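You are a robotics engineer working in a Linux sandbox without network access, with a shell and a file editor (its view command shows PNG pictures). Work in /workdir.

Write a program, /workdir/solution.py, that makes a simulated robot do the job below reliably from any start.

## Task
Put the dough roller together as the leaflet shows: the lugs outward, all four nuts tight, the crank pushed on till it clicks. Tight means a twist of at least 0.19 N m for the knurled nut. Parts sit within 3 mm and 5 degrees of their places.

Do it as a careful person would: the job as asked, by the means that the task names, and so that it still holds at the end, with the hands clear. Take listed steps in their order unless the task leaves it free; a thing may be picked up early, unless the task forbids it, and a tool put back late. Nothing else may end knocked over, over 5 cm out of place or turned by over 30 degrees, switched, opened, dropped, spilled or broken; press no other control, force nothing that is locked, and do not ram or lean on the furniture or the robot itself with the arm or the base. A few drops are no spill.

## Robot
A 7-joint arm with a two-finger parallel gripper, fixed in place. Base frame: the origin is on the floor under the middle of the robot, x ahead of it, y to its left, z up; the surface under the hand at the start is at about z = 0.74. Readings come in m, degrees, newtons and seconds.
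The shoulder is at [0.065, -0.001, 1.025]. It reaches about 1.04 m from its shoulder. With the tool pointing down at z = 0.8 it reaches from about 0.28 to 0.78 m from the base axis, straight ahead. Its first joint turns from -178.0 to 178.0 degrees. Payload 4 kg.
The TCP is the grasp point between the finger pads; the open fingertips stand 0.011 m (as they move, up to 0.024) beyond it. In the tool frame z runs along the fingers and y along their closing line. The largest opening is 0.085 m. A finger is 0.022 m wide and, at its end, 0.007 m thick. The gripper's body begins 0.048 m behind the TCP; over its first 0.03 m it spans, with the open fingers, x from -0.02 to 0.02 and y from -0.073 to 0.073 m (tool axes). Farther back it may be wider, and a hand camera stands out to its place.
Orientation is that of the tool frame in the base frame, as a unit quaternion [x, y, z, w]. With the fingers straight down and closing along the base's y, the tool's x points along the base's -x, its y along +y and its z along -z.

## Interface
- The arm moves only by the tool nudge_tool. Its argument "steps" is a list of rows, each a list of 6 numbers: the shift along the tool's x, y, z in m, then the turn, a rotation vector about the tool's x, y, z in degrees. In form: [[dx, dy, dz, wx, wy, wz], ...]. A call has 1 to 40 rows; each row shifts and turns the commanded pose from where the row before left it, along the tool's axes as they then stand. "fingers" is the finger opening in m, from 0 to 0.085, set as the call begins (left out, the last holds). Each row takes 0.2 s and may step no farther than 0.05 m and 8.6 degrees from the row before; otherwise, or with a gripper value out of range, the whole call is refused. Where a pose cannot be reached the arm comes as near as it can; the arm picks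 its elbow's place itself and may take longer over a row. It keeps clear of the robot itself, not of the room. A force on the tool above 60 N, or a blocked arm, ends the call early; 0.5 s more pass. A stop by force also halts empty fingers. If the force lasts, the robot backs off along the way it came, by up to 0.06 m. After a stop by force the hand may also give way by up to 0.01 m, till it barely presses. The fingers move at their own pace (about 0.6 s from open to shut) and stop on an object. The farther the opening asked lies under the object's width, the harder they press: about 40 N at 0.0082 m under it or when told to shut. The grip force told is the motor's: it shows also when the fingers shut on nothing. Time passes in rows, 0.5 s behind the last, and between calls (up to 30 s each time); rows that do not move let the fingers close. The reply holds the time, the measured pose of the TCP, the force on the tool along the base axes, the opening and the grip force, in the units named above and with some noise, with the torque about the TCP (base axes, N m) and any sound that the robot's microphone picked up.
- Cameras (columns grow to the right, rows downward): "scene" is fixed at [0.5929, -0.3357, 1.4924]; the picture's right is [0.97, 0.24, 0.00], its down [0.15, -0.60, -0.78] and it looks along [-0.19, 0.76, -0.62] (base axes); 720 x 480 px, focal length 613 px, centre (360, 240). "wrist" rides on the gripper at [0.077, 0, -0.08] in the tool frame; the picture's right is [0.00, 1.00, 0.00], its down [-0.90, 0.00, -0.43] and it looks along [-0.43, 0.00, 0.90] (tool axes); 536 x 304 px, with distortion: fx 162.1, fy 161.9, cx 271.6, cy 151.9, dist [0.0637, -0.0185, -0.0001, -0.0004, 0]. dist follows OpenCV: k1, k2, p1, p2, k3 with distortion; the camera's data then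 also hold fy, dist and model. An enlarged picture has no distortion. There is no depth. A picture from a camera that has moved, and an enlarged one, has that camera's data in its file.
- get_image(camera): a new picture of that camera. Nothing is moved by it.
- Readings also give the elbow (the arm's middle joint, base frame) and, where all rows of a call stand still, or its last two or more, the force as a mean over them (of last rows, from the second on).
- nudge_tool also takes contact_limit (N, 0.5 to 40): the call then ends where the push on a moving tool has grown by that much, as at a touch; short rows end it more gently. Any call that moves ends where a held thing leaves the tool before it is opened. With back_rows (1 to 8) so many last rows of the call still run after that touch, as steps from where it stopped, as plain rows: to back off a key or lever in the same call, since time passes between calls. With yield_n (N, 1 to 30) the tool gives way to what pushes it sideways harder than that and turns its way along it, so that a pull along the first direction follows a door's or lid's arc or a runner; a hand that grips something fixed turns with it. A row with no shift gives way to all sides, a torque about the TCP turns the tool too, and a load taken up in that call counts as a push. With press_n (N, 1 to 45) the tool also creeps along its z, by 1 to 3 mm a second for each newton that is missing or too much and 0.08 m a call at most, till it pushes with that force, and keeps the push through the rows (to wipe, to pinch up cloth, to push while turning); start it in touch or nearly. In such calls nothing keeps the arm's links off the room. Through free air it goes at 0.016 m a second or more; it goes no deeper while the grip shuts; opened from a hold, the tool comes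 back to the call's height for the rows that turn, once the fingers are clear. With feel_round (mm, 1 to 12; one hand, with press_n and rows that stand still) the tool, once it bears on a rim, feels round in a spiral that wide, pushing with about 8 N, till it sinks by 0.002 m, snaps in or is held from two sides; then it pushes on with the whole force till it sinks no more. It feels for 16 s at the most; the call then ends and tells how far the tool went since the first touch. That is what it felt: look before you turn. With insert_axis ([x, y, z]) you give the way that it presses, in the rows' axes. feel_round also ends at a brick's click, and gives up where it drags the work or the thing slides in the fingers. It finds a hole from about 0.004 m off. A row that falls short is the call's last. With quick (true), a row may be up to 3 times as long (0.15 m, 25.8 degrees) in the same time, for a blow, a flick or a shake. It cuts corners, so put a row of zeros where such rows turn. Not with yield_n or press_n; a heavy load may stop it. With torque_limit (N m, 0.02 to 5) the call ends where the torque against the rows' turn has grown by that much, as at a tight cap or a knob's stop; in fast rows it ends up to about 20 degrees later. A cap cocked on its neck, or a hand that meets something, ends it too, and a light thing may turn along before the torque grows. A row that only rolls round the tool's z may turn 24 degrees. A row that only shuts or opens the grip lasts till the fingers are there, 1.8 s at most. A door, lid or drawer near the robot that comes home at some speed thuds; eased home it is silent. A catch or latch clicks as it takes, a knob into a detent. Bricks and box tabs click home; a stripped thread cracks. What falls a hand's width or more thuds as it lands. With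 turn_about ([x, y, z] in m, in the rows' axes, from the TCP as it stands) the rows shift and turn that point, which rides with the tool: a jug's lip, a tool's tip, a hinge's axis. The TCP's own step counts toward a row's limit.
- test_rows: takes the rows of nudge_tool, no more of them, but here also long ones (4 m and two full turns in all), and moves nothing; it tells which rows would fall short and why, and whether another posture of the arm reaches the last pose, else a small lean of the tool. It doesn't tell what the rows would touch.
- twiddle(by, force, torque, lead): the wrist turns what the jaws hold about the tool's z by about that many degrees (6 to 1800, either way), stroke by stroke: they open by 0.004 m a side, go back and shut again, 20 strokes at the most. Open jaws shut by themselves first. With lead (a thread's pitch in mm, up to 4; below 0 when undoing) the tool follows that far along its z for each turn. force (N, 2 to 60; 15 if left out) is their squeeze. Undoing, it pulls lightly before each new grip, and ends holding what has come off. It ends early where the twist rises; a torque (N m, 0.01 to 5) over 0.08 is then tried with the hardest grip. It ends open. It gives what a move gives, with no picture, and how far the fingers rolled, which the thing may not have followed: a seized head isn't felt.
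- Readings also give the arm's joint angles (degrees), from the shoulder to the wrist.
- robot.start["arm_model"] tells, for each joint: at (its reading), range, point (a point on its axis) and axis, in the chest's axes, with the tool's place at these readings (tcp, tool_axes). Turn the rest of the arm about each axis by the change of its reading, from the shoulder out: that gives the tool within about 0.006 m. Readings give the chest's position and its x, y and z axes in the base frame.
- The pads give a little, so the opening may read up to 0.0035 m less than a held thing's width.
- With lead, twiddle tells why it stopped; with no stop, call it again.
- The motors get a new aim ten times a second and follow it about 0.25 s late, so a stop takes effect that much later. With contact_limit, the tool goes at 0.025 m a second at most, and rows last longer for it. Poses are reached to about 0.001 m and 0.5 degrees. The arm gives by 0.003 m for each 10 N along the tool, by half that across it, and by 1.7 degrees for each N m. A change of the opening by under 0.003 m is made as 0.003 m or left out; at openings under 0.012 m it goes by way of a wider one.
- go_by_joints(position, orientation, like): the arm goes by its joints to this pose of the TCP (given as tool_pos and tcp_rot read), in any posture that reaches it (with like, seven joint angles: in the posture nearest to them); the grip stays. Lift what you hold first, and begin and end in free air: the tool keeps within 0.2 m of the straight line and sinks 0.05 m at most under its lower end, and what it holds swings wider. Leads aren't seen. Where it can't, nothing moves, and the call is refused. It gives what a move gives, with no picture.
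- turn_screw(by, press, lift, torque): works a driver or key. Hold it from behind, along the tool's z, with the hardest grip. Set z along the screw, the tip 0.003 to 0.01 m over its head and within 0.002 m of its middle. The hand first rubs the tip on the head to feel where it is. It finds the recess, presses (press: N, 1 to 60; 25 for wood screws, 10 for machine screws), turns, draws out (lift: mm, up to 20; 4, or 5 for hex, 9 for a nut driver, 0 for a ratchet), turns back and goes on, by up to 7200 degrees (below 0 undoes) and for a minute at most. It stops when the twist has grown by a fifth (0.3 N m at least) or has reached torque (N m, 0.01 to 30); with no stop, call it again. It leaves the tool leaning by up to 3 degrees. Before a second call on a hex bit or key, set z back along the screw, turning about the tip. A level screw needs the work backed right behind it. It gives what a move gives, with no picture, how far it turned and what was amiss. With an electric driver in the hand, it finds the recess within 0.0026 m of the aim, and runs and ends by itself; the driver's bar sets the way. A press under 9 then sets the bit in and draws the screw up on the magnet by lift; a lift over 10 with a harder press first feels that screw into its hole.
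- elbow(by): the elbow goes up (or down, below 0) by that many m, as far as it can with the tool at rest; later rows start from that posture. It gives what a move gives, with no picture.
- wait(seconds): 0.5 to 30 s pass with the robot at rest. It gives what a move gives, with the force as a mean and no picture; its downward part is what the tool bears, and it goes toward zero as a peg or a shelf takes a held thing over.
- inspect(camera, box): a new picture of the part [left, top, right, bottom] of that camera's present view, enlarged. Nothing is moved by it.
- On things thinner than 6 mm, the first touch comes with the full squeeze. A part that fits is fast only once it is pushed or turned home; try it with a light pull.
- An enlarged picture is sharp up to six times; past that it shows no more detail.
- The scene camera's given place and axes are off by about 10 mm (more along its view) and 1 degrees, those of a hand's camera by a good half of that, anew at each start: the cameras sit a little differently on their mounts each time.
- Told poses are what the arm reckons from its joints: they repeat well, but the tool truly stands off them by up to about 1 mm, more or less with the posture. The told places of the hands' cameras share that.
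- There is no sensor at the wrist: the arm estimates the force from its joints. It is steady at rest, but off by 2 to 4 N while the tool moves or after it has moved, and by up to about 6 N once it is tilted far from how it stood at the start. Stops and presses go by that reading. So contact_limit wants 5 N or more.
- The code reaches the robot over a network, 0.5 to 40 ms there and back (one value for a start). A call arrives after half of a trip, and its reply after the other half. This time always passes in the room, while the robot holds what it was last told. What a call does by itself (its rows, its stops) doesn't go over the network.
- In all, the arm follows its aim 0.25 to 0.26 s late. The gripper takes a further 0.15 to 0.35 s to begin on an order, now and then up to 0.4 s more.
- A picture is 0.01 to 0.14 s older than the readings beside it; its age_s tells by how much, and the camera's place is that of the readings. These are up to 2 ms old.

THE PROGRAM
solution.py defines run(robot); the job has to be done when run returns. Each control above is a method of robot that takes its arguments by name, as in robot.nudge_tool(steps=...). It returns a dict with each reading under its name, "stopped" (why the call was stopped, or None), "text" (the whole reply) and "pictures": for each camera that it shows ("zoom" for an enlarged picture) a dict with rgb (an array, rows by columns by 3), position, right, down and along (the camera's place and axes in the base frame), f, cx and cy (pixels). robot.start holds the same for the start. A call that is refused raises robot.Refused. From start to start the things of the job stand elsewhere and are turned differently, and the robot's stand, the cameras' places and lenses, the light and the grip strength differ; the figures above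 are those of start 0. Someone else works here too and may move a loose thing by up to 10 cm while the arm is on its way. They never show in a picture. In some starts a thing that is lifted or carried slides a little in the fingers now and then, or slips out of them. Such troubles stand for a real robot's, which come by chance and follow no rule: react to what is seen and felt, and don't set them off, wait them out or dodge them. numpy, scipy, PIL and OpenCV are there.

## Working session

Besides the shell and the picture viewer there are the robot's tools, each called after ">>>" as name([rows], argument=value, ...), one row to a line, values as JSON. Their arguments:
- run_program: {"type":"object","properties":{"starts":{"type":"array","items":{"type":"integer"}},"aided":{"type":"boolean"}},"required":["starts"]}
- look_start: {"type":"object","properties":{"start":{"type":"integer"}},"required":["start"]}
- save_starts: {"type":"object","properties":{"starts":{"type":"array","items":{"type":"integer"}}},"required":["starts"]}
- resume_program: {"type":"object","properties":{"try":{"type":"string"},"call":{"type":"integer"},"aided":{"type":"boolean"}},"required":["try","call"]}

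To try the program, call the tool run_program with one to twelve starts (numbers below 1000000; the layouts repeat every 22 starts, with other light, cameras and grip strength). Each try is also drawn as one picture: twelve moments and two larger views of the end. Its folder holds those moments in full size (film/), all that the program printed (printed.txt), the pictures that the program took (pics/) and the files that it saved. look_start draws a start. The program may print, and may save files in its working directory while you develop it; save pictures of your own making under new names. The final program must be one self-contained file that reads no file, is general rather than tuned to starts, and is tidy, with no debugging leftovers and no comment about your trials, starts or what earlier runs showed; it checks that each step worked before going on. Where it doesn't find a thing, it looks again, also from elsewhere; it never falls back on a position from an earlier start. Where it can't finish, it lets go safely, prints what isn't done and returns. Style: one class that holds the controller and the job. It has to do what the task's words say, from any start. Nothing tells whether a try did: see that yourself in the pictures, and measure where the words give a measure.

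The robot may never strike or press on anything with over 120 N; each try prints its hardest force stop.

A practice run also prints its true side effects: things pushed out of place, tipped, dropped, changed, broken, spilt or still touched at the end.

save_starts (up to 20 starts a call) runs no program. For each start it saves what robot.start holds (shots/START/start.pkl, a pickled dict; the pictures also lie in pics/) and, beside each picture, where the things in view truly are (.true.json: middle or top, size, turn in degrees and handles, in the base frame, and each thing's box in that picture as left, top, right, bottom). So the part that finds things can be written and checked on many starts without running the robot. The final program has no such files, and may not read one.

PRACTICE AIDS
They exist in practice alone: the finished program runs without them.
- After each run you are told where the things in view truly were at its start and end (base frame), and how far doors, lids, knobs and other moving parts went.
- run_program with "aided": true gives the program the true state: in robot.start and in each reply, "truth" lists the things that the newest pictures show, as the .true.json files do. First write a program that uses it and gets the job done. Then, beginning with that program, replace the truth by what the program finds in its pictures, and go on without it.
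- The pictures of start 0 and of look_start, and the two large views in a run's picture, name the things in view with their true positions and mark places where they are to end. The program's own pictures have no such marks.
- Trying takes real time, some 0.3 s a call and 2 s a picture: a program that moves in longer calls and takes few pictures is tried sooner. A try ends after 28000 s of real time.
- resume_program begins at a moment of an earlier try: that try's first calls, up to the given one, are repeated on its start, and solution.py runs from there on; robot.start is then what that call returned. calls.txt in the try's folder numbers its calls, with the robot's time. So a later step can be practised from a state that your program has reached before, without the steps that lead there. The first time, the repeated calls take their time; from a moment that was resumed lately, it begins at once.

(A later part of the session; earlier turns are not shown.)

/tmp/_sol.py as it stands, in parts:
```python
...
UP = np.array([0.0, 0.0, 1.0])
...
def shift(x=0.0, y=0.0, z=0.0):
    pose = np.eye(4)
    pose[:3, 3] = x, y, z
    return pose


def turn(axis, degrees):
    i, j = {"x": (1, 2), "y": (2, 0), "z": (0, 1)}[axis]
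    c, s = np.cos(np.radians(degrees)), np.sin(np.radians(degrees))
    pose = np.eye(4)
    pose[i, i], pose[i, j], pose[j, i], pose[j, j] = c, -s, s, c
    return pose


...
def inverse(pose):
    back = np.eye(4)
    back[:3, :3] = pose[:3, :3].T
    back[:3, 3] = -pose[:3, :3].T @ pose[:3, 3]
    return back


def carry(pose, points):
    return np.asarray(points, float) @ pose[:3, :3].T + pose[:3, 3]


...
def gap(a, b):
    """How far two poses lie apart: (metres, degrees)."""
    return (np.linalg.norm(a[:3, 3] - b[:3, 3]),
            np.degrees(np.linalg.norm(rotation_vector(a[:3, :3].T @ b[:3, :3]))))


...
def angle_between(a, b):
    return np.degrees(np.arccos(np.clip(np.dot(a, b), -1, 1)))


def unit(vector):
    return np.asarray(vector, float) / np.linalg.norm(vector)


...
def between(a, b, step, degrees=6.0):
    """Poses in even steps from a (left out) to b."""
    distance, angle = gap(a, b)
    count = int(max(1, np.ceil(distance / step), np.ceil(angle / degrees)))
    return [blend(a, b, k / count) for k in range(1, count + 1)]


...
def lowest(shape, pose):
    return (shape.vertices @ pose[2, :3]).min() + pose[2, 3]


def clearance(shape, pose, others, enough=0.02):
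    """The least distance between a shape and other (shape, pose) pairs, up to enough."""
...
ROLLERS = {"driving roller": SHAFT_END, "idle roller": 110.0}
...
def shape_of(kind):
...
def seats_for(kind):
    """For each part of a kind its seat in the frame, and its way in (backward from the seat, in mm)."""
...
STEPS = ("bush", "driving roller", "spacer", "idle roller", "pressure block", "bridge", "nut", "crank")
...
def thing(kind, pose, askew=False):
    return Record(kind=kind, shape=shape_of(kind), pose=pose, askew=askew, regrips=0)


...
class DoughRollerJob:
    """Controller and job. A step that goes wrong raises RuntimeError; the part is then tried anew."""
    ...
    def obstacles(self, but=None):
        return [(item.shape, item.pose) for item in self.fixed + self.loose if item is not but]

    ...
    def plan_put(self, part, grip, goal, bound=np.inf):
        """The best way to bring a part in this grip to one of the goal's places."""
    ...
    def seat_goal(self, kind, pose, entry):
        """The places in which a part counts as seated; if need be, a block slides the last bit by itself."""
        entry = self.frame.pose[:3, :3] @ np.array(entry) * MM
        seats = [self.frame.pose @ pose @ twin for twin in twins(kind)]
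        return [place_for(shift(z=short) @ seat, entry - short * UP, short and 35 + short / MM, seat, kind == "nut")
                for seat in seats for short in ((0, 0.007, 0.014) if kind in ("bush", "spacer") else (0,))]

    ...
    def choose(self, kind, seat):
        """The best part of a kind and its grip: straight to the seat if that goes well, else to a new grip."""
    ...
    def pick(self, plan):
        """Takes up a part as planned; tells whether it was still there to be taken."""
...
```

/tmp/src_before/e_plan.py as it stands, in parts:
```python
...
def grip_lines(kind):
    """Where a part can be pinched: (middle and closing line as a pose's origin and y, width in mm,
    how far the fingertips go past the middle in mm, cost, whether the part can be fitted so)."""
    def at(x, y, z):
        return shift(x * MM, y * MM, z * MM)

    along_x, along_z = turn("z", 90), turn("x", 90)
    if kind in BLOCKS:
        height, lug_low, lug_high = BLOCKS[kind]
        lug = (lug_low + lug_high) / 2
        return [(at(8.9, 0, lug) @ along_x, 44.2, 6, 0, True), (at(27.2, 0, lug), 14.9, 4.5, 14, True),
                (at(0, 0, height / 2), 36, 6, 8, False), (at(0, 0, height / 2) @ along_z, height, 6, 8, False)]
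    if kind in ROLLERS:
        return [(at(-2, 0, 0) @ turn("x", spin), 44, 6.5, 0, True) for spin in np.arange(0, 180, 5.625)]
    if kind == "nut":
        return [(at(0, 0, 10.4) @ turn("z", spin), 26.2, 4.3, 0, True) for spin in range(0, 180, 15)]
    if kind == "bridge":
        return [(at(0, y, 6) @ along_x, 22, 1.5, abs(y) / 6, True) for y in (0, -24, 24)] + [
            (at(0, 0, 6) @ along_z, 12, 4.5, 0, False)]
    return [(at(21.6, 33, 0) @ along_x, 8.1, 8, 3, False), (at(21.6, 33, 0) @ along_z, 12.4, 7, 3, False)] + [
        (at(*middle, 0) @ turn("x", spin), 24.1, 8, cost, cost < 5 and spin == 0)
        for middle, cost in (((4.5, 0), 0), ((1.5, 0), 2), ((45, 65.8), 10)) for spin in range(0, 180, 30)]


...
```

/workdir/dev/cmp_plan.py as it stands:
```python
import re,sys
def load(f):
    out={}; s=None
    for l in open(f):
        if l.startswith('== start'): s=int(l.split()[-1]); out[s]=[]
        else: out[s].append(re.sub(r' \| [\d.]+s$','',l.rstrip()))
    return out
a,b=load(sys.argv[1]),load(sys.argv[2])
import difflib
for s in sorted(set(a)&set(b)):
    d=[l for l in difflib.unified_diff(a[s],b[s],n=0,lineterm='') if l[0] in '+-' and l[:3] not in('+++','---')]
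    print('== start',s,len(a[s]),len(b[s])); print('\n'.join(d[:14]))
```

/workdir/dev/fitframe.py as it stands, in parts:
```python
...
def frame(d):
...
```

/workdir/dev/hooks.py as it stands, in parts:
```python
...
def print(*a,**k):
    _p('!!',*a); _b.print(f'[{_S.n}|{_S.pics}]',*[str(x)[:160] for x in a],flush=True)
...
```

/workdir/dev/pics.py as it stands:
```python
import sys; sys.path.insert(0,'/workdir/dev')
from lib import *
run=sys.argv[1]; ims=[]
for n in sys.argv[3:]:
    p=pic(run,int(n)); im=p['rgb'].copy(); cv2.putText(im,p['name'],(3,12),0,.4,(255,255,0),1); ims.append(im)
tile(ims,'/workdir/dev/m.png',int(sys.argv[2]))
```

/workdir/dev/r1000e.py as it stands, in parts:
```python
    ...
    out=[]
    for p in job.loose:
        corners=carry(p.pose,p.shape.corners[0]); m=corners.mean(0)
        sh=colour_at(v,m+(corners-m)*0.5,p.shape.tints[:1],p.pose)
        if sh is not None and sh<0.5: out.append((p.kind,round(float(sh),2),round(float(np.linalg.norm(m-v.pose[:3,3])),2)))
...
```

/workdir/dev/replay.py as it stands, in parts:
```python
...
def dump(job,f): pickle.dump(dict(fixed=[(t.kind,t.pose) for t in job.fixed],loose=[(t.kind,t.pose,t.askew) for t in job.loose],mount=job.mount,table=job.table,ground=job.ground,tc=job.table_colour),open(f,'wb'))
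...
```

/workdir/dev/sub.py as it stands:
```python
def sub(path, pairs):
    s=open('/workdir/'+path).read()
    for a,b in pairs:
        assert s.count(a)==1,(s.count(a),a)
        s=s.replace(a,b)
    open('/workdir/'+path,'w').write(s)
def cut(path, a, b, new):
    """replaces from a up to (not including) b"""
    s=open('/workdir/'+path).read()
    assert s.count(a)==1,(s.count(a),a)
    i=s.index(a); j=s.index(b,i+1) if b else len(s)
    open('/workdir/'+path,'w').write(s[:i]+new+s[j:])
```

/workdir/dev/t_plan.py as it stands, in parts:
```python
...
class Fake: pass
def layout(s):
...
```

```bash
cd /workdir; grep -B6 -A2 "NO PLAN" /tmp/plan_before.txt | cut -c1-170; grep -c "== start" /tmp/plan_before.txt; export OMP_NUM_THREADS=1 OPENBLAS_NUM_THREADS=1; (python3 dev/t_plan.py 14 15 16 > /tmp/pa1.txt 2>&1 &); python3 dev/t_plan.py 17 18 19 > /tmp/pa2.txt 2>&1; sleep 20; cat /tmp/pa1.txt /tmp/pa2.txt > /tmp/pa.txt; python3 dev/cmp_plan.py /tmp/plan_before.txt /tmp/pa.txt | cut -c1-130; grep "NO PLAN" /tmp/pa.txt
```

```text
  driving roller  seat  w44 cost 37 | pick r0.76 lean 23->-89 j4 41 j7 20 c0 | put lean 45->-90 j4 103 j7 140 c16 | 20.9s
  spacer          seat  w44 cost 56 | pick r0.73 lean 10->-44 j4 44 j7 34 c0 | put lean 10->-90 j4 45 j7 -46 c53 | 7.3s
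  spacer          seat  w44 cost 7 | pick r0.64 lean 0->111 j4 62 j7 -68 c0 | put lean 0->180 j4 70 j7 -25 c5 | 0.2s
  idle roller     seat  w44 cost 9 | pick r0.81 lean 29->-78 j4 37 j7 24 c0 | put lean 8->-48 j4 65 j7 58 c3 | 0.4s
  pressure block  STAGE w44 cost 0 | pick r0.54 lean 30->36 j4 66 j7 -44 c0 | put lean 30->100 j4 54 j7 -1 c305 | 3.3s
  pressure block  STAGE w44 cost 0 | pick r0.37 lean 0->-130 j4 123 j7 131 c0 | put lean 0->100 j4 93 j7 10 c301 | 2.8s
  pressure block: NO PLAN 1.4s [(array([ 0.259, -0.048]), np.float64(0.49)), (array([ 0.359, -0.023]), np.float64(0.51))]
  pressure block  seat  w15 cost 21 | pick r0.51 lean 0->10 j4 94 j7 -82 c0 | put lean 0->-180 j4 68 j7 67 c4 | 1.5s
  bridge          seat  w22 cost 19 | pick r0.59 lean 5->1 j4 84 j7 45 c0 | put lean 5->-90 j4 41 j7 -43 c13 | 6.9s
20
== start 14 18 18
-  crank           STAGE w8 cost 33 | pick r0.78 lean 25->-87 j4 39 j7 35 c0 | put lean 25->-45 j4 88 j7 126 c23
-  crank           seat  w24 cost 13 | pick r0.50 lean 5->45 j4 88 j7 2 c0 | put lean 5->0 j4 63 j7 -60 c12
+  crank           STAGE w8 cost 34 | pick r0.78 lean 25->-87 j4 39 j7 35 c0 | put lean 25->-45 j4 88 j7 126 c23
+  crank           seat  w24 cost 15 | pick r0.50 lean 10->45 j4 82 j7 1 c0 | put lean 10->0 j4 60 j7 -57 c12
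== start 15 16 16
-  crank           seat  w24 cost 16 | pick r0.64 lean 5->-3 j4 55 j7 -75 c0 | put lean 5->0 j4 95 j7 -78 c13
+  crank           seat  w24 cost 18 | pick r0.64 lean 10->-3 j4 53 j7 -70 c0 | put lean 10->0 j4 95 j7 -71 c12
== start 16 17 17
-  crank           seat  w24 cost 16 | pick r0.50 lean 5->28 j4 91 j7 -55 c0 | put lean 5->0 j4 91 j7 -100 c13
+  crank           seat  w24 cost 18 | pick r0.50 lean 10->28 j4 88 j7 -50 c0 | put lean 10->0 j4 92 j7 -93 c13
== start 17 17 17
-  spacer          STAGE w36 cost 33 | pick r0.51 lean 0->-24 j4 93 j7 -99 c1 | put lean 0->145 j4 84 j7 89 c14
+  spacer          STAGE w36 cost 32 | pick r0.51 lean 20->-24 j4 95 j7 116 c0 | put lean 20->145 j4 81 j7 -118 c18
== start 18 19 19
-  pressure block: NO PLAN 1.4s [(array([ 0.259, -0.048]), np.float64(0.49)), (array([ 0.359, -0.023]), np.float64(0.51))]
+  pressure block: NO PLAN 1.7s [(array([ 0.259, -0.048]), np.float64(0.49)), (array([ 0.359, -0.023]), np.float64(0.51))]
-  crank           seat  w24 cost 17 | pick r0.66 lean 5->-7 j4 56 j7 -104 c0 | put lean 5->0 j4 77 j7 -106 c13
+  crank           seat  w24 cost 20 | pick r0.66 lean 10->-7 j4 58 j7 -99 c0 | put lean 10->0 j4 79 j7 -100 c13
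== start 19 16 16
-  crank           STAGE w24 cost 24 | pick r0.73 lean 10->-162 j4 31 j7 -68 c0 | put lean 10->-115 j4 112 j7 30 c16
-  crank           seat  w24 cost 14 | pick r0.47 lean 5->65 j4 95 j7 15 c0 | put lean 5->0 j4 75 j7 -70 c12
+  crank           STAGE w24 cost 24 | pick r0.73 lean 10->-162 j4 31 j7 -68 c0 | put lean 10->-115 j4 112 j7 30 c17
+  crank           seat  w24 cost 16 | pick r0.47 lean 10->65 j4 90 j7 13 c0 | put lean 10->0 j4 73 j7 -65 c12
  pressure block: NO PLAN 1.7s [(array([ 0.259, -0.048]), np.float64(0.49)), (array([ 0.359, -0.023]), np.float64(0.51))]
```

```bash
cd /workdir; grep -h "choose" runs/019_start18/log.txt | cut -c1-150; grep -h calibrated runs/019_start18/log.txt | cut -c1-200; sed -n '/== start 18/,/== start 19/p' /tmp/pa.txt | cut -c1-140; python3 - <<'EOF'
import pickle,numpy as np
F=pickle.load(open('dev/frames.pkl','rb'))
for s in range(20): print(s,np.round(F[s][:2,3],3),round(float(np.degrees(np.arctan2(F[s][1,0],F[s][0,0]))),1),end=' | ')
EOF
```

```text
[ 70| 35] choose bush STAGE w44 cost 61 at [146.7, -120.8, -0.0] yaw 70.9 tilt 0.1 lean 0>-123 j4 103 j7 -135 5.3s
[106| 45] choose bush seat w44 cost 57 at [230.9, -103.9, 0.8] yaw 149.9 tilt 0.5 lean 60>-120 j4 126 j7 -8 4.4s
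[141| 55] choose bush seat w44 cost 56 at [168.9, -86.9, 0.1] yaw 156.1 tilt 0.5 lean 59>-114 j4 121 j7 -1 5.4s
[174| 64] choose bush seat w44 cost 57 at [168.6, -88.9, 0.4] yaw 155.6 tilt 0.5 lean 60>-115 j4 121 j7 -1 5.1s
[197| 69] choose bush seat w15 cost 37 at [358.3, -41.1, 0.1] yaw 96.2 tilt 0.1 lean 10>97 j4 78 j7 5 2.1s
[222| 74] choose driving roller seat w44 cost 37 at [-255.9, -81.2, 33.6] yaw 3.0 tilt 0.1 lean 23>-87 j4 43 j7 21 23.2s
[250| 81] choose spacer seat w44 cost 56 at [146.3, 175.6, 0.7] yaw -134.4 tilt 0.1 lean 10>-45 j4 44 j7 34 8.2s
[280| 87] choose spacer seat w44 cost 7 at [357.2, 106.6, 0.5] yaw -68.7 tilt 0.1 lean 0>-123 j4 62 j7 -68 0.1s
[305| 92] choose idle roller seat w44 cost 9 at [-257.2, 11.3, 33.6] yaw 0.7 tilt 0.1 lean 29>-79 j4 37 j7 24 0.3s
[334| 99] choose pressure block seat w15 cost 30 at [286.7, -170.1, -0.2] yaw -39.7 tilt 0.1 lean 5>142 j4 122 j7 34 1.6s
[356|104] choose pressure block STAGE w44 cost 23 at [195.0, -14.4, -0.0] yaw 125.7 tilt 0.1 lean 0>-123 j4 84 j7 -71 3.7s
[374|107] choose pressure block seat w15 cost 18 at [350.0, -16.1, 0.0] yaw -90.1 tilt 0.1 lean 0>-123 j4 98 j7 -0 1.0s
[397|112] choose bridge seat w22 cost 21 at [-15.6, -120.8, -0.1] yaw -84.6 tilt 0.1 lean 10>5 j4 94 j7 73 7.4s
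[425|119] choose bridge seat w22 cost 5 at [-121.7, -178.6, -0.2] yaw 91.1 tilt 0.1 lean 0>-123 j4 74 j7 38 0.1s
[448|124] choose nut seat w26 cost 93 at [60.7, -108.0, -0.1] yaw 90.1 tilt 0.1 lean 10>-60 j4 105 j7 -7 73.8s
[482|133] choose nut seat w26 cost 94 at [147.0, 103.0, 0.4] yaw 89.9 tilt 0.1 lean 10>-46 j4 67 j7 34 73.3s
[523|139] choose nut seat w26 cost 2 at [117.3, -173.3, -0.0] yaw 89.7 tilt 0.1 lean 0>-123 j4 110 j7 -3 1.0s
[554|144] choose nut seat w26 cost 5 at [61.1, -104.9, -0.0] yaw -86.4 tilt 1.5 lean 2>128 j4 90 j7 119 2.2s
[585|150] choose nut STAGE w26 cost 15 at [74.3, 128.6, 0.4] yaw 90.2 tilt 0.1 lean 35>0 j4 51 j7 -77 4.0s
[615|160] choose nut STAGE w26 cost 15 at [74.7, 129.1, 0.0] yaw -158.1 tilt 0.7 lean 34>6 j4 43 j7 -76 3.9s
[645|170] choose nut STAGE w26 cost 17 at [75.6, 129.7, 0.8] yaw -4.8 tilt 4.9 lean 32>5 j4 45 j7 -73 4.4s
[676|181] choose nut STAGE w26 cost 16 at [75.4, 128.9, 0.4] yaw 90.4 tilt 4.0 lean 31>1 j4 49 j7 98 4.5s
[695|185] choose nut seat w26 cost 0 at [0.0, -175.0, 0.0] yaw 49.9 tilt 0.1 lean 0>-123 j4 95 j7 5 0.3s
[728|190] choose crank seat w24 cost 18 at [209.3, 114.0, 12.4] yaw -7.4 tilt 0.1 lean 5>-9 j4 56 j7 -104 1.7s
[ 29|  8] calibrated 6 views share 0.75 frame [0.5892, 0.3503, 0.7397] -89.92 x [-4.2, 1.3, -0.8, -1.6, 1.0, 2.1, -2.5, -4.7, 8.6, -3.4, -3.5, -4.3]
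== start 18
  bush            STAGE w44 cost 61 | pick r0.46 lean 0->-19 j4 103 j7 -135 c0 | put lean 0->100 j4 80 j7 2 c56 | 4.9s
  bush            seat  w44 cost 48 | pick r0.56 lean 65->-80 j4 135 j7 2 c0 | put lean 65->-90 j4 91 j7 32 c27 | 2.7s
  bush            seat  w15 cost 37 | pick r0.49 lean 10->96 j4 78 j7 5 c0 | put lean 10->0 j4 79 j7 -101 c5 | 2.1s
  driving roller  seat  w44 cost 37 | pick r0.76 lean 23->-89 j4 41 j7 20 c0 | put lean 45->-90 j4 103 j7 140 c16 | 22.1s
  spacer          seat  w44 cost 56 | pick r0.73 lean 10->-44 j4 44 j7 34 c0 | put lean 10->-90 j4 45 j7 -46 c53 | 8.1s
  spacer          seat  w44 cost 7 | pick r0.64 lean 0->111 j4 62 j7 -68 c0 | put lean 0->180 j4 70 j7 -25 c5 | 0.2s
  idle roller     seat  w44 cost 9 | pick r0.81 lean 29->-78 j4 37 j7 24 c0 | put lean 8->-48 j4 65 j7 58 c3 | 0.4s
  pressure block  STAGE w44 cost 0 | pick r0.54 lean 30->36 j4 66 j7 -44 c0 | put lean 30->100 j4 54 j7 -1 c305 | 3.8s
  pressure block  STAGE w44 cost 0 | pick r0.37 lean 0->-130 j4 123 j7 131 c0 | put lean 0->100 j4 93 j7 10 c301 | 3.2s
  pressure block: NO PLAN 1.7s [(array([ 0.259, -0.048]), np.float64(0.49)), (array([ 0.359, -0.023]), np.float64(0.51))]
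  pressure block  seat  w15 cost 21 | pick r0.51 lean 0->10 j4 94 j7 -82 c0 | put lean 0->-180 j4 68 j7 67 c4 | 1.7s
  bridge          seat  w22 cost 19 | pick r0.59 lean 5->1 j4 84 j7 45 c0 | put lean 5->-90 j4 41 j7 -43 c13 | 7.9s
  bridge          seat  w22 cost 5 | pick r0.55 lean 0->-85 j4 84 j7 53 c0 | put lean 0->180 j4 64 j7 -25 c3 | 0.3s
  nut             seat  w26 cost 93 | pick r0.51 lean 10->-57 j4 105 j7 -2 c0 | put lean 10->-30 j4 36 j7 24 c11 | 66.7s
  nut             seat  w26 cost 3 | pick r0.43 lean 0->120 j4 110 j7 -3 c0 | put lean 0->-150 j4 30 j7 78 c3 | 0.7s
  nut             seat  w26 cost 7 | pick r0.66 lean 0->-131 j4 50 j7 31 c6 | put lean 0->-75 j4 69 j7 78 c0 | 1.1s
  nut             STAGE w26 cost 15 | pick r0.71 lean 35->-5 j4 57 j7 -79 c0 | put lean 35->155 j4 45 j7 14 c6 | 5.5s
  nut             seat  w26 cost 0 | pick r0.50 lean 0->-130 j4 95 j7 6 c0 | put lean 0->-75 j4 54 j7 81 c0 | 0.4s
  crank           seat  w24 cost 20 | pick r0.66 lean 10->-7 j4 58 j7 -99 c0 | put lean 10->0 j4 79 j7 -100 c13 | 2.2s
== start 19
0 [0.385 0.45 ] -44.9 | 1 [0.349 0.417] -47.1 | 2 [0.489 0.046] -90.2 | 3 [0.312 0.45 ] -45.5 | 4 [0.349 0.421] -45.7 | 5 [0.589 0.052] -89.6 | 6 [ 0.312 -0.456] -134.7 | 7 [ 0.488 -0.25 ] -89.8 | 8 [0.448 0.311] -45.4 | 9 [0.44  0.303] -90.3 | 10 [ 0.438 -0.4  ] -90.2 | 11 [0.45  0.382] -44.2 | 12 [0.419 0.344] -43.8 | 13 [0.589 0.049] -89.5 | 14 [0.53 0.3 ] -46.3 | 15 [0.541 0.102] -88.1 | 16 [ 0.352 -0.489] -180.0 | 17 [0.385 0.38 ] -45.3 | 18 [0.594 0.351] -90.4 | 19 [0.451 0.383] -44.3 | 
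```

```bash
cd /workdir; grep -h -B3 -A4 "has left the fingers" runs/01[6-9]_*/log.txt | grep -E "left the|search|choose|nudge_tool|go_by" | cut -c1-260 | head -70
```

```text
[100| 40] REFUSED go_by_joints it found no way there; nothing moved
[103| 40]    . nudge_tool 9 {} t 170.6 F [-0.8, -0.6, 0.0] T [0.04, -0.08, -0.26] op 0.0121 2.7 j [102.0, 78.0, 83.0, 94.0, -52.0, 20.0, -28.0] | stopped in row 9: the held thing left the tool
[103| 40] !! bush: the bush has left the fingers
[108| 41] search ['bush'] mishap [-105.0, -14.0, -0.0]
[1123|260] choose bush STAGE w44 cost 321 at [360.5, -33.3, 18.0] yaw -170.0 tilt 89.9 lean 0>-125 j4 95 j7 10 1.7s
[1133|262]    . nudge_tool 5 {} t 2072.8 F [-1.5, 2.6, -5.1] T [-0.47, -0.33, -0.22] op 0.0337 0.0 j [-1.0, 41.0, -2.0, 94.0, 1.0, 46.0, 10.0] | stopped in row 5: the held thing left the tool
[1133|262] !! bush: the bush has left the fingers
[1134|262] search ['bush'] mishap [351.0, -29.0, 0.0]
[1152|266] searched; unfound set() [('leaflet', '[-361.4, 173.1, 0.5] yaw -9.3 tilt 0.0'), ('cradle', '[-256.6, -34.7, -0.2] yaw 0.9 tilt 0.1')]
[169| 64]    . nudge_tool 15 {} t 273.1 F [0.0, -0.9, 0.0] T [0.16, -0.07, 0.02] op 0.0 29.9 j [38.0, 16.0, -4.0, 112.0, -9.0, 45.0, 55.0] | heard: thud / stopped in row 8: the held thing left the tool
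[169| 64] !! bush: the bush has left the fingers
[170| 64] search ['bush'] mishap [7.0, -109.0, 0.0]
[181| 66] REFUSED go_by_joints it found no way there; nothing moved
[208| 72]    . nudge_tool 24 {'contact_limit': 6.0} t 347.5 F [1.2, -1.6, 0.8] T [0.21, 0.21, 0.21] op 0.0 29.5 j [15.0, 24.0, -3.0, 110.0, -13.0, 43.0, 81.0] | stopped in row 11: the held thing left the tool
[208| 72] !! bush: the bush has left the fingers
[213| 73] choose driving roller seat w44 cost 34 at [-331.7, -35.7, 33.6] yaw 2.3 tilt 0.1 lean 5>3 j4 35 j7 33 23.9s
[239| 79] choose spacer seat w15 cost 27 at [291.5, 15.5, 0.4] yaw -76.5 tilt 0.1 lean 10>-77 j4 131 j7 32 3.9s
[250| 81]    . nudge_tool 5 {} t 450.6 F [0.7, -0.6, -0.9] T [0.06, 0.07, 0.0] op 0.0 27.0 j [10.0, 26.0, 16.0, 130.0, -32.0, 18.0, 47.0] | stopped in row 5: the held thing left the tool
[250| 81] !! spacer: the spacer has left the fingers
[252| 81] search ['spacer'] mishap [300.0, -14.0, 0.0]
[269| 85] searched; unfound set() [('leaflet', '[-347.6, 183.4, 0.0] yaw 11.5 tilt 0.0'), ('cradle', '[-333.5, 8.5, -0.0] yaw -177.4 tilt 0.1')]
[390|113]    . go_by_joints 0 {} t 739.3 F [0.8, -0.7, 0.0] T [-0.02, 0.1, -0.07] op 0.0 11.3 j [9.0, 14.0, -3.0, 86.0, 3.0, 82.0, 34.0] | heard: thud / stopped: the held thing left the tool
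[390|113] !! pressure block: the pressure block has left the fingers
[390|113] search ['pressure block'] mishap [234.0, 8.0, 0.0]
[408|117] searched; unfound set() [('leaflet', '[-347.6, 183.4, 0.0] yaw 11.5 tilt 0.0'), ('cradle', '[-333.5, 8.5, -0.0] yaw -177.4 tilt 0.1')]
[532|145]    . go_by_joints 0 {} t 1013.6 F [1.4, -1.0, -0.1] T [0.02, 0.04, 0.2] op 0.0 30.1 j [60.0, 32.0, -0.0, 54.0, 8.0, 75.0, -24.0] | heard: thud / stopped: the held thing left the tool
[532|145] !! bridge: the bridge has left the fingers
[536|146] search ['bridge'] mishap [-232.0, -31.0, -0.0]
[627|168]    . nudge_tool 16 {} t 1352.5 F [1.0, -1.8, -1.7] T [0.23, 0.09, 0.02] op 0.0 26.6 j [16.0, 44.0, 0.0, 56.0, -0.0, 79.0, -2.0] | heard: thud / stopped in row 9: the held thing left the tool
[627|168] !! nut: the nut has left the fingers
[628|168] search ['nut'] mishap [127.0, 200.0, -0.0]
[646|172] searched; unfound set() [('leaflet', '[-347.6, 183.4, 0.0] yaw 11.5 tilt 0.0'), ('cradle', '[-333.5, 8.5, -0.0] yaw -177.4 tilt 0.1')]
[665|180]    . go_by_joints 0 {} t 1403.3 F [-1.4, -1.4, 1.0] T [0.21, -0.15, 0.06] op 0.0 29.7 j [16.0, 51.0, 1.0, 23.0, -1.0, 107.0, 2.0] | heard: thud / stopped: the held thing left the tool
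[665|180] !! nut: the nut has left the fingers
[669|181] search ['nut'] mishap [128.0, 220.0, -0.0]
[268| 84] choose pressure block seat w15 cost 38 at [34.2, 173.2, 0.1] yaw 60.6 tilt 0.0 lean 5>-119 j4 33 j7 -32 1.5s
[280| 86]    . nudge_tool 17 {} t 522.2 F [-0.4, -0.9, 0.6] T [0.39, 0.0, -0.16] op 0.0 30.9 j [1.0, 69.0, -1.0, 30.0, 4.0, 76.0, -32.0] | stopped in row 1: the held thing left the tool
[280| 86] !! pressure block: the pressure block has left the fingers
[281| 86] search ['pressure block'] mishap [42.0, 197.0, -0.0]
[302| 93] searched; unfound set() [('leaflet', '[-322.4, 222.4, -0.1] yaw 3.4 tilt 0.0'), ('cradle', '[-250.4, -56.9, 0.1] yaw 14.3 tilt 0.0')]
[102| 42] REFUSED go_by_joints it found no way there; nothing moved
[103| 42]    . go_by_joints 0 {} t 163.6 F [-1.1, 2.3, -1.0] T [-0.15, -0.3, -0.6] op 0.0219 2.3 j [39.0, 11.0, 71.0, 130.0, -86.0, 62.0, 124.0] | heard: thud / stopped: the held thing left the tool
[103| 42] !! bush: the bush has left the fingers
[103| 42] search ['bush'] mishap [291.0, -73.0, 0.0]
[124| 49] searched; unfound set() [('leaflet', '[-361.4, 173.1, 0.5] yaw -9.3 tilt 0.0'), ('cradle', '[-256.5, -35.6, -0.3] yaw 0.7 tilt 0.1')]
[328|100] choose bridge seat w22 cost 7 at [-121.5, -178.2, 0.1] yaw -88.0 tilt 0.0 lean 0>-54 j4 129 j7 81 0.2s
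[340|103] !! bridge: the bridge has left the fingers
[341|103]    . nudge_tool 15 {} t 607.3 F [-1.0, 0.2, 0.8] T [-0.25, -0.14, 0.01] op 0.0 29.0 j [56.0, 26.0, -0.0, 127.0, 0.0, 26.0, 81.0] | stopped in row 1: the held thing left the tool
[341|103] !! backing out: the hand did not get where it was to go (stopped in row 1: the held thing left the tool; the commanded pose is now the measured one)
[342|103] search ['bridge'] mishap [-123.0, -177.0, -0.0]
[174| 66]    . nudge_tool 9 {} t 299.7 F [0.3, -1.1, 2.4] T [0.07, 0.11, 0.05] op 0.0 29.7 j [15.0, 20.0, -3.0, 106.0, -12.0, 51.0, 80.0] | heard: thud / stopped in row 9: the held thing left the tool
[174| 66] !! bush: the bush has left the fingers
[178| 67] choose driving roller seat w44 cost 36 at [-331.6, -35.2, 33.9] yaw 2.8 tilt 0.0 lean 6>-88 j4 30 j7 -152 10.8s
[430|117]    . go_by_joints 0 {} t 854.4 F [-0.1, 0.8, -0.7] T [-0.17, 0.1, -0.01] op 0.0 30.0 j [33.0, 46.0, -1.0, 32.0, 2.0, 102.0, 31.0] | heard: thud, thud / stopped: the held thing left the tool
[430|117] !! nut: the nut has left the fingers
[430|117] search ['nut'] mishap [-30.0, 132.0, -0.0]
[451|124] searched; unfound set() [('leaflet', '[-347.6, 183.4, 0.0] yaw 11.5 tilt 0.0'), ('cradle', '[-333.4, 9.0, 0.2] yaw 2.6 tilt 0.0')]
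[491|131]    . nudge_tool 16 {} t 1346.5 F [0.2, -0.3, -0.1] T [-0.05, -0.05, -0.08] op 0.0 29.5 j [19.0, 35.0, -0.0, 64.0, -0.0, 81.0, -5.0] | heard: thud / stopped in row 13: the held thing left the tool
[491|131] !! nut: the nut has left the fingers
[492|131] search ['nut'] mishap [278.0, -2.0, 0.0]
[513|138] searched; unfound set() [('leaflet', '[-183.1, 210.4, -0.1] yaw 4.3 tilt 0.0'), ('cradle', '[-336.5, 72.8, 0.2] yaw -11.3 tilt 0.0')]
[598|154]    . go_by_joints 0 {} t 1766.1 F [-0.7, 1.5, 0.9] T [0.0, -0.12, 0.0] op 0.0 28.8 j [29.0, 29.0, 1.0, 63.0, -0.0, 88.0, 44.0] | heard: thud / stopped: the held thing left the tool
[598|154] !! nut: the nut has left the fingers
[598|154] search ['nut'] mishap [184.0, 1.0, 0.0]
[619|161] searched; unfound set() [('leaflet', '[-183.1, 210.4, -0.1] yaw 4.3 tilt 0.0'), ('cradle', '[-336.5, 72.8, 0.2] yaw -11.3 tilt 0.0')]
[ 84| 38]    . nudge_tool 20 {} t 124.8 F [-2.6, 2.6, -2.4] T [-0.38, -0.4, 0.11] op 0.0299 2.3 j [15.0, 34.0, -1.0, 103.0, 1.0, 43.0, -46.0] | heard: thud / stopped in row 17: the held thing left the tool
[ 84| 38] !! bush: the bush has left the fingers
[ 85| 38] search ['bush'] mishap [224.0, -100.0, 0.0]
[106| 45] searched; unfound set() [('leaflet', '[-361.4, 173.1, 0.5] yaw -9.3 tilt 0.0'), ('cradle', '[-256.6, -34.6, -0.3] yaw 0.7 tilt 0.1')]
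[120| 48]    . go_by_joints 0 {} t 195.2 F [-2.3, 4.6, -0.2] T [-0.19, -0.21, -0.59] op 0.0219 2.3 j [22.0, 30.0, -50.0, 113.0, 82.0, 87.0, -134.0] | heard: thud / stopped: the held thing left the tool
```

```bash
cd /workdir; mkdir -p dev/fuzz; cat > dev/drops.py <<'EOF'
"""drops.py STARTS: lets each carried part fall from points of its planned path (own models); saves the resting scenes"""
import sys; args=sys.argv[1:]; sys.argv=sys.argv[:1]
from t_plan import *
import mujoco
RHO={'bush':8400,'spacer':2700,'pressure block':1400,'bridge':5000,'nut':1500,'crank':2500,'driving roller':2700,'idle roller':2700,'cradle':600}
def quat(P): q=Rotation.from_matrix(P[:3,:3]).as_quat(); return f'{q[3]} {q[0]} {q[1]} {q[2]}'
def build(fixed,loose):
    kinds={k for k,_ in fixed+loose}; A=[]; B=[]
    for k in kinds:
        for i,c in enumerate(shape_of(k).corners): A.append(f'<mesh name="{k}{i}" vertex="{" ".join(f"{v:.6f}" for v in c.ravel())}"/>')
    for free,L in ((0,fixed),(1,loose)):
        for k,P in L:
            g=''.join(f'<geom type="mesh" mesh="{k}{i}" density="{RHO.get(k,1000)}"/>' for i in range(len(shape_of(k).corners)))
            B.append(f'<body pos="{P[0,3]} {P[1,3]} {P[2,3]}" quat="{quat(P)}">{"<freejoint/>" if free else ""}{g}</body>')
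    return mujoco.MjModel.from_xml_string(f'<mujoco><option timestep="0.001" cone="elliptic"/><default><geom friction="0.5 0.005 0.0004" condim="6" solref="0.004 0.7"/></default><asset>{"".join(A)}</asset><worldbody><geom type="plane" size="3 3 .1" pos="0 0 0.74"/>{"".join(B)}</worldbody></mujoco>')
def drop(job,part,tools,grip,rng,n):
    others=[p for p in job.loose if p is not part and p.kind not in ROLLERS]; still=job.fixed+[p for p in job.loose if p is not part and p.kind in ROLLERS]
    m=build([(t.kind,t.pose) for t in still],[(t.kind,t.pose) for t in others+[part]]); out=[]
    for _ in range(n):
        d=mujoco.MjData(m); i=rng.integers(1,len(tools)-1); P=tools[i]@inverse(grip.pose)
        v=unit(tools[i+1][:3,3]-tools[i][:3,3]+1e-9)*rng.uniform(0,.15)
        d.qpos[-7:-4]=P[:3,3]; d.qpos[-4:]=[float(x) for x in quat(P).split()]; d.qvel[-6:-3]=v; d.qvel[-3:]=rng.normal(0,2,3)
        for k in range(8):
            mujoco.mj_step(m,d,400)
            if np.abs(d.qvel).max()<0.02: break
        L=[]
        for j,t in enumerate(others+[part]):
            q=d.qpos[7*j:7*j+7]; Q=shift(*q[:3]); Q[:3,:3]=Rotation.from_quat(np.r_[q[4:],q[3]]).as_matrix()
            a,b=gap(Q,t.pose); moved=t is part or a>.003 or b>5
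            L.append((t.kind,Q if moved else t.pose,moved))
        out.append([(p.kind,p.pose,False) for p in job.loose if p is not part and p.kind in ROLLERS]+L)
    return out
def scenes(s,n=4):
    rng=np.random.default_rng(s); job=layout(s); P=job.frame.pose; R=[]
    for kind in STEPS:
        for si,(pose,entry) in enumerate(seats_for(kind)):
            seat=job.seat_goal(kind,pose,entry)
            for it in range(4):
                if not any(p.kind==kind for p in job.loose): break
                plan=job.choose(kind,seat)
                if plan is None: break
                put=job.plan_put(plan.part,plan.grip,plan.goal)
                key=plan.pick.loaded+put.loaded[:0:-1]; tools=[]
                for a,b in zip(key,key[1:]): tools+=between(a,b,0.02,30)
                for L in drop(job,plan.part,tools,plan.grip,rng,n):
                    R.append(dict(start=s,kind=kind,seat=si,fixed=[(t.kind,t.pose) for t in job.fixed],loose=L,ground=job.ground))
                plan.part.pose=put.place; plan.part.regrips+=1
                if plan.final: job.loose=[p for p in job.loose if p is not plan.part]; break
            job.fixed.append(thing(kind,P@pose))
    pickle.dump(R,open(f'dev/fuzz/{s}.pkl','wb')); print(s,len(R),flush=True)
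if __name__=='__main__':
    for s in args: scenes(int(s))
EOF
export OMP_NUM_THREADS=1 OPENBLAS_NUM_THREADS=1; time python3 dev/drops.py 10
```

```text
10 76
real	1m11.139s
user	1m10.575s
sys	0m0.132s
```

```bash
cd /workdir; python3 - <<'EOF'
import sys; sys.path.insert(0,'dev')
from sub import *
sub('src/e_plan.py',[("""        return [(at(8.9, 0, lug) @ along_x, 44.2, 6, 0, True), (at(27.2, 0, lug), 14.9, 4.5, 14, True),
                (at(0, 0, height / 2), 36, 6, 8, False), (at(0, 0, height / 2) @ along_z, height, 6, 8, False)]
""","""        return [(at(8.9, 0, lug) @ along_x, 44.2, 6, 0, True), (at(27.2, 0, lug), 14.9, 4.5, 14, True),
                (at(31, 0, lug), 14.9, 4.5, 30, True),
                (at(0, 0, height / 2), 36, 6, 8, False), (at(0, 0, height / 2) @ along_z, height, 6, 8, False)]
""")])
EOF
export OMP_NUM_THREADS=1 OPENBLAS_NUM_THREADS=1
(python3 dev/drops.py 0 2 4 6 8 12 14 16 > /tmp/d1.txt 2>&1 &)
python3 dev/t_plan.py 18 "pressure block" bush spacer | cut -c1-150
cat > dev/fuzz.py <<'EOF'
"""fuzz.py TAG STARTS...: plans the recovery in each dropped scene; skips those that simply lie upright"""
import sys; args=sys.argv[1:]; sys.argv=sys.argv[:1]
from t_plan import *
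def job_for(R):
    r=Fake(); r.start=pickle.load(open(f"shots/{R['start']}/start.pkl",'rb')); job=DoughRollerJob(r)
    job.fixed=[thing(*e) for e in R['fixed']]; job.frame=job.fixed[0]; job.loose=[thing(*e) for e in R['loose']]; job.ground=list(R['ground'])
    job.ground.append(carry(job.loose[-1].pose,job.loose[-1].shape.middle)[:2])
    part=job.loose[-1]; job.loose=[p for p in job.loose if p is part or p.kind!=part.kind]
    job.fixed+=[thing(*e) for e in R['loose'][:-1] if e[0]==part.kind]
    return job,part
def where(job,p):
    r=inverse(job.frame.pose)@p.pose; m=carry(r,p.shape.middle)
    return f'{np.round(m*1000).astype(int).tolist()} tilt {angle_between(r[:3,2],UP):.0f} low {(lowest(p.shape,p.pose)-job.table)*1000:.0f} r{np.hypot(*(carry(p.pose,p.shape.middle)[:2]-(.06,0))):.2f}'
def chain(R):
    job,part=job_for(R); kind=R['kind']; seat=job.seat_goal(kind,*seats_for(kind)[R['seat']]); text=where(job,part); steps=[]
    for it in range(7):
        plan=job.choose(kind,seat)
        if plan is None: return False,text,steps
        steps.append(f"{'seat' if plan.final else 'stage'}{'' if plan.part is part else '-'+plan.part.kind}{plan.grip.width:.0f}/{plan.cost:.0f}")
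        if plan.final: return True,text,steps
        put=job.plan_put(plan.part,plan.grip,plan.goal)
        plan.part.pose,plan.part.askew=put.goal.pose,False; plan.part.regrips+=1
    return False,text,steps+['LOOP']
def plain(R):
    job,p=job_for(R)
    return p.pose[2,2]>.99 and lowest(p.shape,p.pose)<job.table+.001 and clearance(p.shape,p.pose,job.obstacles(p),.04)>=.04
def seated(R):
    job,p=job_for(R); s=job.frame.pose@seats_for(R['kind'])[R['seat']][0]
    return np.linalg.norm((p.pose[:3,3]-s[:3,3])[:2])<.003
if __name__=='__main__':
    out=open(f'dev/fuzz/{args[0]}.txt','a')
    for a in args[1:]:
        s,*only=a.split(':')
        for i,R in enumerate(pickle.load(open(f'dev/fuzz/{s}.pkl','rb'))):
            if only and str(i) not in only: continue
            t=time.time()
            if not only and (plain(R) or seated(R)): print(f"{s}:{i} {R['kind']} PLAIN",file=out,flush=True); continue
            ok,text,steps=chain(R)
            print(f"{s}:{i} {R['kind']} {'ok' if ok else 'FAIL'} {text} {' '.join(steps)} {time.time()-t:.0f}s",file=out,flush=True)
EOF
timeout 500 python3 dev/fuzz.py a 10; cat dev/fuzz/a.txt | grep -v PLAIN
```

```text
== start 18
  bush            STAGE w44 cost 61 | pick r0.46 lean 0->-19 j4 103 j7 -135 c0 | put lean 0->100 j4 80 j7 2 c56 | 6.0s
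  bush            seat  w44 cost 48 | pick r0.56 lean 65->-80 j4 135 j7 2 c0 | put lean 65->-90 j4 91 j7 32 c27 | 2.8s
  bush            seat  w15 cost 37 | pick r0.49 lean 10->96 j4 78 j7 5 c0 | put lean 10->0 j4 79 j7 -101 c5 | 2.1s
  spacer          seat  w44 cost 56 | pick r0.73 lean 10->-44 j4 44 j7 34 c0 | put lean 10->-90 j4 45 j7 -46 c53 | 8.9s
  spacer          seat  w44 cost 7 | pick r0.64 lean 0->111 j4 62 j7 -68 c0 | put lean 0->180 j4 70 j7 -25 c5 | 0.2s
  pressure block  seat  w15 cost 43 | pick r0.37 lean 10->140 j4 118 j7 28 c0 | put lean 10->-0 j4 33 j7 -127 c10 | 5.6s
  pressure block  seat  w15 cost 40 | pick r0.54 lean 5->-54 j4 87 j7 -159 c14 | put lean 5->180 j4 65 j7 63 c6 | 3.1s
10:2 bush FAIL [-26, -7, 32] tilt 90 low 10 r0.53  7s
10:3 bush ok [-199, 20, 25] tilt 90 low -0 r0.45 stage20/1 stage44/83 seat15/25 5s
10:5 bush ok [237, -182, 10] tilt 0 low -0 r0.67 seat15/51 3s
10:6 bush FAIL [-58, 4, 20] tilt 0 low 10 r0.51  5s
10:7 bush ok [142, -217, 10] tilt 180 low -0 r0.57 stage44/225 seat44/27 2s
10:8 driving roller ok [-308, -41, 43] tilt 0 low 18 r0.35 seat44/16 8s
10:9 driving roller ok [-310, -45, 34] tilt 23 low 9 r0.35 seat44/17 9s
10:10 driving roller ok [-343, -64, 29] tilt 124 low -0 r0.32 seat44/18 10s
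10:11 driving roller ok [-307, -39, 34] tilt 22 low 9 r0.35 seat44/17 8s
10:12 spacer ok [24, -166, 19] tilt 135 low -0 r0.47 stage46/297 stage44/93 seat15/23 9s
10:13 spacer ok [-28, -242, 22] tilt 90 low -0 r0.40 seat15/32 0s
10:14 spacer ok [64, -113, 18] tilt 90 low -0 r0.53 stage44/0 seat44/82 4s
10:15 spacer ok [64, -119, 18] tilt 90 low -0 r0.53 stage44/109 seat15/24 6s
10:17 spacer ok [78, -129, 22] tilt 90 low -0 r0.54 stage15/76 seat44/7 4s
10:18 spacer ok [50, 21, 124] tilt 113 low 98 r0.60 stage46/259 seat44/66 8s
10:19 spacer ok [106, -100, 23] tilt 0 low -0 r0.58 seat44/10 0s
10:21 idle roller ok [-324, 47, 34] tilt 23 low 9 r0.43 seat44/3 1s
10:22 idle roller ok [-335, 41, 28] tilt 63 low 3 r0.42 seat44/6 1s
10:23 idle roller ok [-320, 132, 25] tilt 134 low -0 r0.52 seat44/3 0s
10:24 pressure block ok [120, -153, 10] tilt 0 low -0 r0.57 seat15/19 2s
10:25 pressure block ok [-387, 10, 16] tilt 0 low 6 r0.39 stage36/44 seat15/23 5s
10:26 pressure block ok [4, -129, 10] tilt 0 low -0 r0.47 seat15/20 2s
10:28 pressure block ok [-33, -194, 10] tilt 0 low -0 r0.41 seat15/23 1s
10:32 pressure block ok [49, -106, 10] tilt 180 low -0 r0.53 stage36/0 stage44/226 stage44/63 seat15/22 6s
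10:38 bridge FAIL [-34, -97, 6] tilt 180 low -0 r0.46  10s
10:40 bridge ok [-262, -175, 6] tilt 180 low -0 r0.25 stage22/236 seat22/33 6s
10:44 nut ok [-109, 139, 13] tilt 90 low -0 r0.59 stage26/0 stage26/24 seat26/0 6s
10:45 nut ok [-400, 92, 13] tilt 90 low -0 r0.47 stage26/26 stage26/20 seat26/0 5s
10:46 nut FAIL [-119, 75, 8] tilt 180 low -0 r0.53 stage26/0 stage26/224 7s
10:47 nut ok [-158, 133, 8] tilt 180 low -0 r0.57 stage26/222 stage26/21 seat26/0 4s
10:48 nut ok [228, -132, 8] tilt 180 low -0 r0.67 stage26/234 stage26/19 seat26/1 5s
10:49 nut FAIL [211, -79, 8] tilt 180 low -0 r0.68 stage26/236 3s
10:50 nut ok [197, -136, 13] tilt 90 low -0 r0.64 stage26/27 seat26/1 2s
10:54 nut ok [-344, -188, 8] tilt 180 low -0 r0.20 stage26/0 stage26/223 stage26/22 seat26/1 6s
10:57 nut ok [232, -897, 13] tilt 90 low -0 r0.82 stage26/0 stage26/20 seat26/1 4s
10:58 nut ok [83, -67, 14] tilt 147 low -0 r0.57 stage26/8 stage26/223 stage26/22 seat26/1 7s
10:59 nut ok [36, -84, 8] tilt 180 low -0 r0.53 stage26/239 stage26/22 seat26/1 6s
10:60 nut ok [-152, -422, 13] tilt 90 low -0 r0.25 stage26/0 stage26/15 seat26/0 5s
10:61 nut FAIL [12, 33, 119] tilt 98 low 105 r0.58  4s
10:64 nut ok [11, -173, 8] tilt 180 low -0 r0.46 stage26/231 stage26/21 seat26/0 5s
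10:66 nut ok [97, -3, 176] tilt 180 low 168 r0.62 stage26/25 stage26/222 stage26/21 seat26/0 8s
10:67 nut FAIL [121, 10, 13] tilt 90 low -0 r0.65  4s
10:68 crank ok [116, -67, 12] tilt 180 low -0 r0.60 stage24/0 seat24/25 11s
10:69 crank ok [295, -138, 12] tilt 180 low -0 r0.74 seat24/30 2s
10:75 crank ok [202, 19, 12] tilt 0 low -0 r0.72 stage8/55 seat24/26 5s
```

```bash
cd /workdir; python3 - <<'EOF'
import sys; sys.path.insert(0,'dev')
from sub import *
sub('dev/fuzz.py',[("""    part=job.loose[-1];""","""    for p in job.loose:
        if p.kind in ('spacer','bridge') and p.pose[2,2]<0: p.pose=p.pose@shift(z=p.shape.high[2])@turn('x',180)
    part=job.loose[-1];""")])
EOF
export OMP_NUM_THREADS=1 OPENBLAS_NUM_THREADS=1; cat /tmp/d1.txt; rm dev/fuzz/a.txt
nohup sh -c 'python3 dev/drops.py 18 1 3 5 7 9 11 13; python3 dev/fuzz.py a 18 1 3 5 7 9' > /tmp/d2.txt 2>&1 &
nohup sh -c 'while pgrep -f "drops.py 0 2" | grep -v $$ >/dev/null; do sleep 3; done; python3 dev/fuzz.py a 0 2 4 6 8 10 12' > /tmp/d3.txt 2>&1 &
sleep 560; cat /tmp/d1.txt /tmp/d2.txt /tmp/d3.txt; wc -l dev/fuzz/a.txt
```

```text
0 64
2 76
4 60
6 72
0 64
2 76
4 60
6 72
8 68
12 72
14 72
16 68
18 68
1 68
3 64
5 60
7 68
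9 72
11 64
13 72
103 dev/fuzz/a.txt
```

```bash
cd /workdir; cat runs/020_start1003/printed.txt; ls runs/020_start1003/pics | grep png | sed -n 45,110p | tr '\n' ' '
```

```text
The dough roller is put together.
115_zoom.png 121_wrist.png 124_zoom.png 131_zoom.png 135_zoom.png 147_zoom.png 153_wrist.png 154_zoom.png 155_zoom.png 156_wrist.png 157_zoom.png 161_zoom.png 167_zoom.png 171_zoom.png 174_zoom.png 180_zoom.png 185_wrist.png 186_zoom.png 187_zoom.png 190_zoom.png 197_zoom.png 200_zoom.png 209_zoom.png 214_wrist.png 217_zoom.png 222_wrist.png 225_zoom.png 231_zoom.png 242_wrist.png 245_zoom.png 251_zoom.png 255_zoom.png 261_zoom.png 265_wrist.png 269_zoom.png 275_zoom.png 278_zoom.png 286_zoom.png 290_zoom.png 294_wrist.png 298_zoom.png 304_zoom.png 307_zoom.png 317_zoom.png 321_wrist.png 324_zoom.png 330_wrist.png 334_wrist.png 335_zoom.png 340_wrist.png 341_zoom.png 346_wrist.png 347_zoom.png 352_wrist.png 353_zoom.png 356_zoom.png 362_zoom.png 366_zoom.png 372_zoom.png 376_wrist.png 379_zoom.png 386_zoom.png 389_zoom.png 396_zoom.png 400_wrist.png 404_zoom.png 
```

```bash
cd /workdir
pgrep -af "fuzz.py|drops.py" | cut -c1-120; wc -l dev/fuzz/a.txt; ls runs/020_start1003/pics | grep png | tail -25 | tr '\n' ' '; python3 dev/pics.py 020_start1003 3 275 278 286 290 294 376
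```

```text
888 dev/fuzz/a.txt
462_zoom.png 466_wrist.png 469_zoom.png 475_zoom.png 478_zoom.png 496_zoom.png 501_wrist.png 504_zoom.png 510_zoom.png 513_zoom.png 534_zoom.png 538_wrist.png 541_zoom.png 547_zoom.png 556_wrist.png 559_zoom.png 565_zoom.png 568_zoom.png 588_zoom.png 592_wrist.png 593_zoom.png 596_zoom.png 602_zoom.png 605_zoom.png 616_zoom.png 
```

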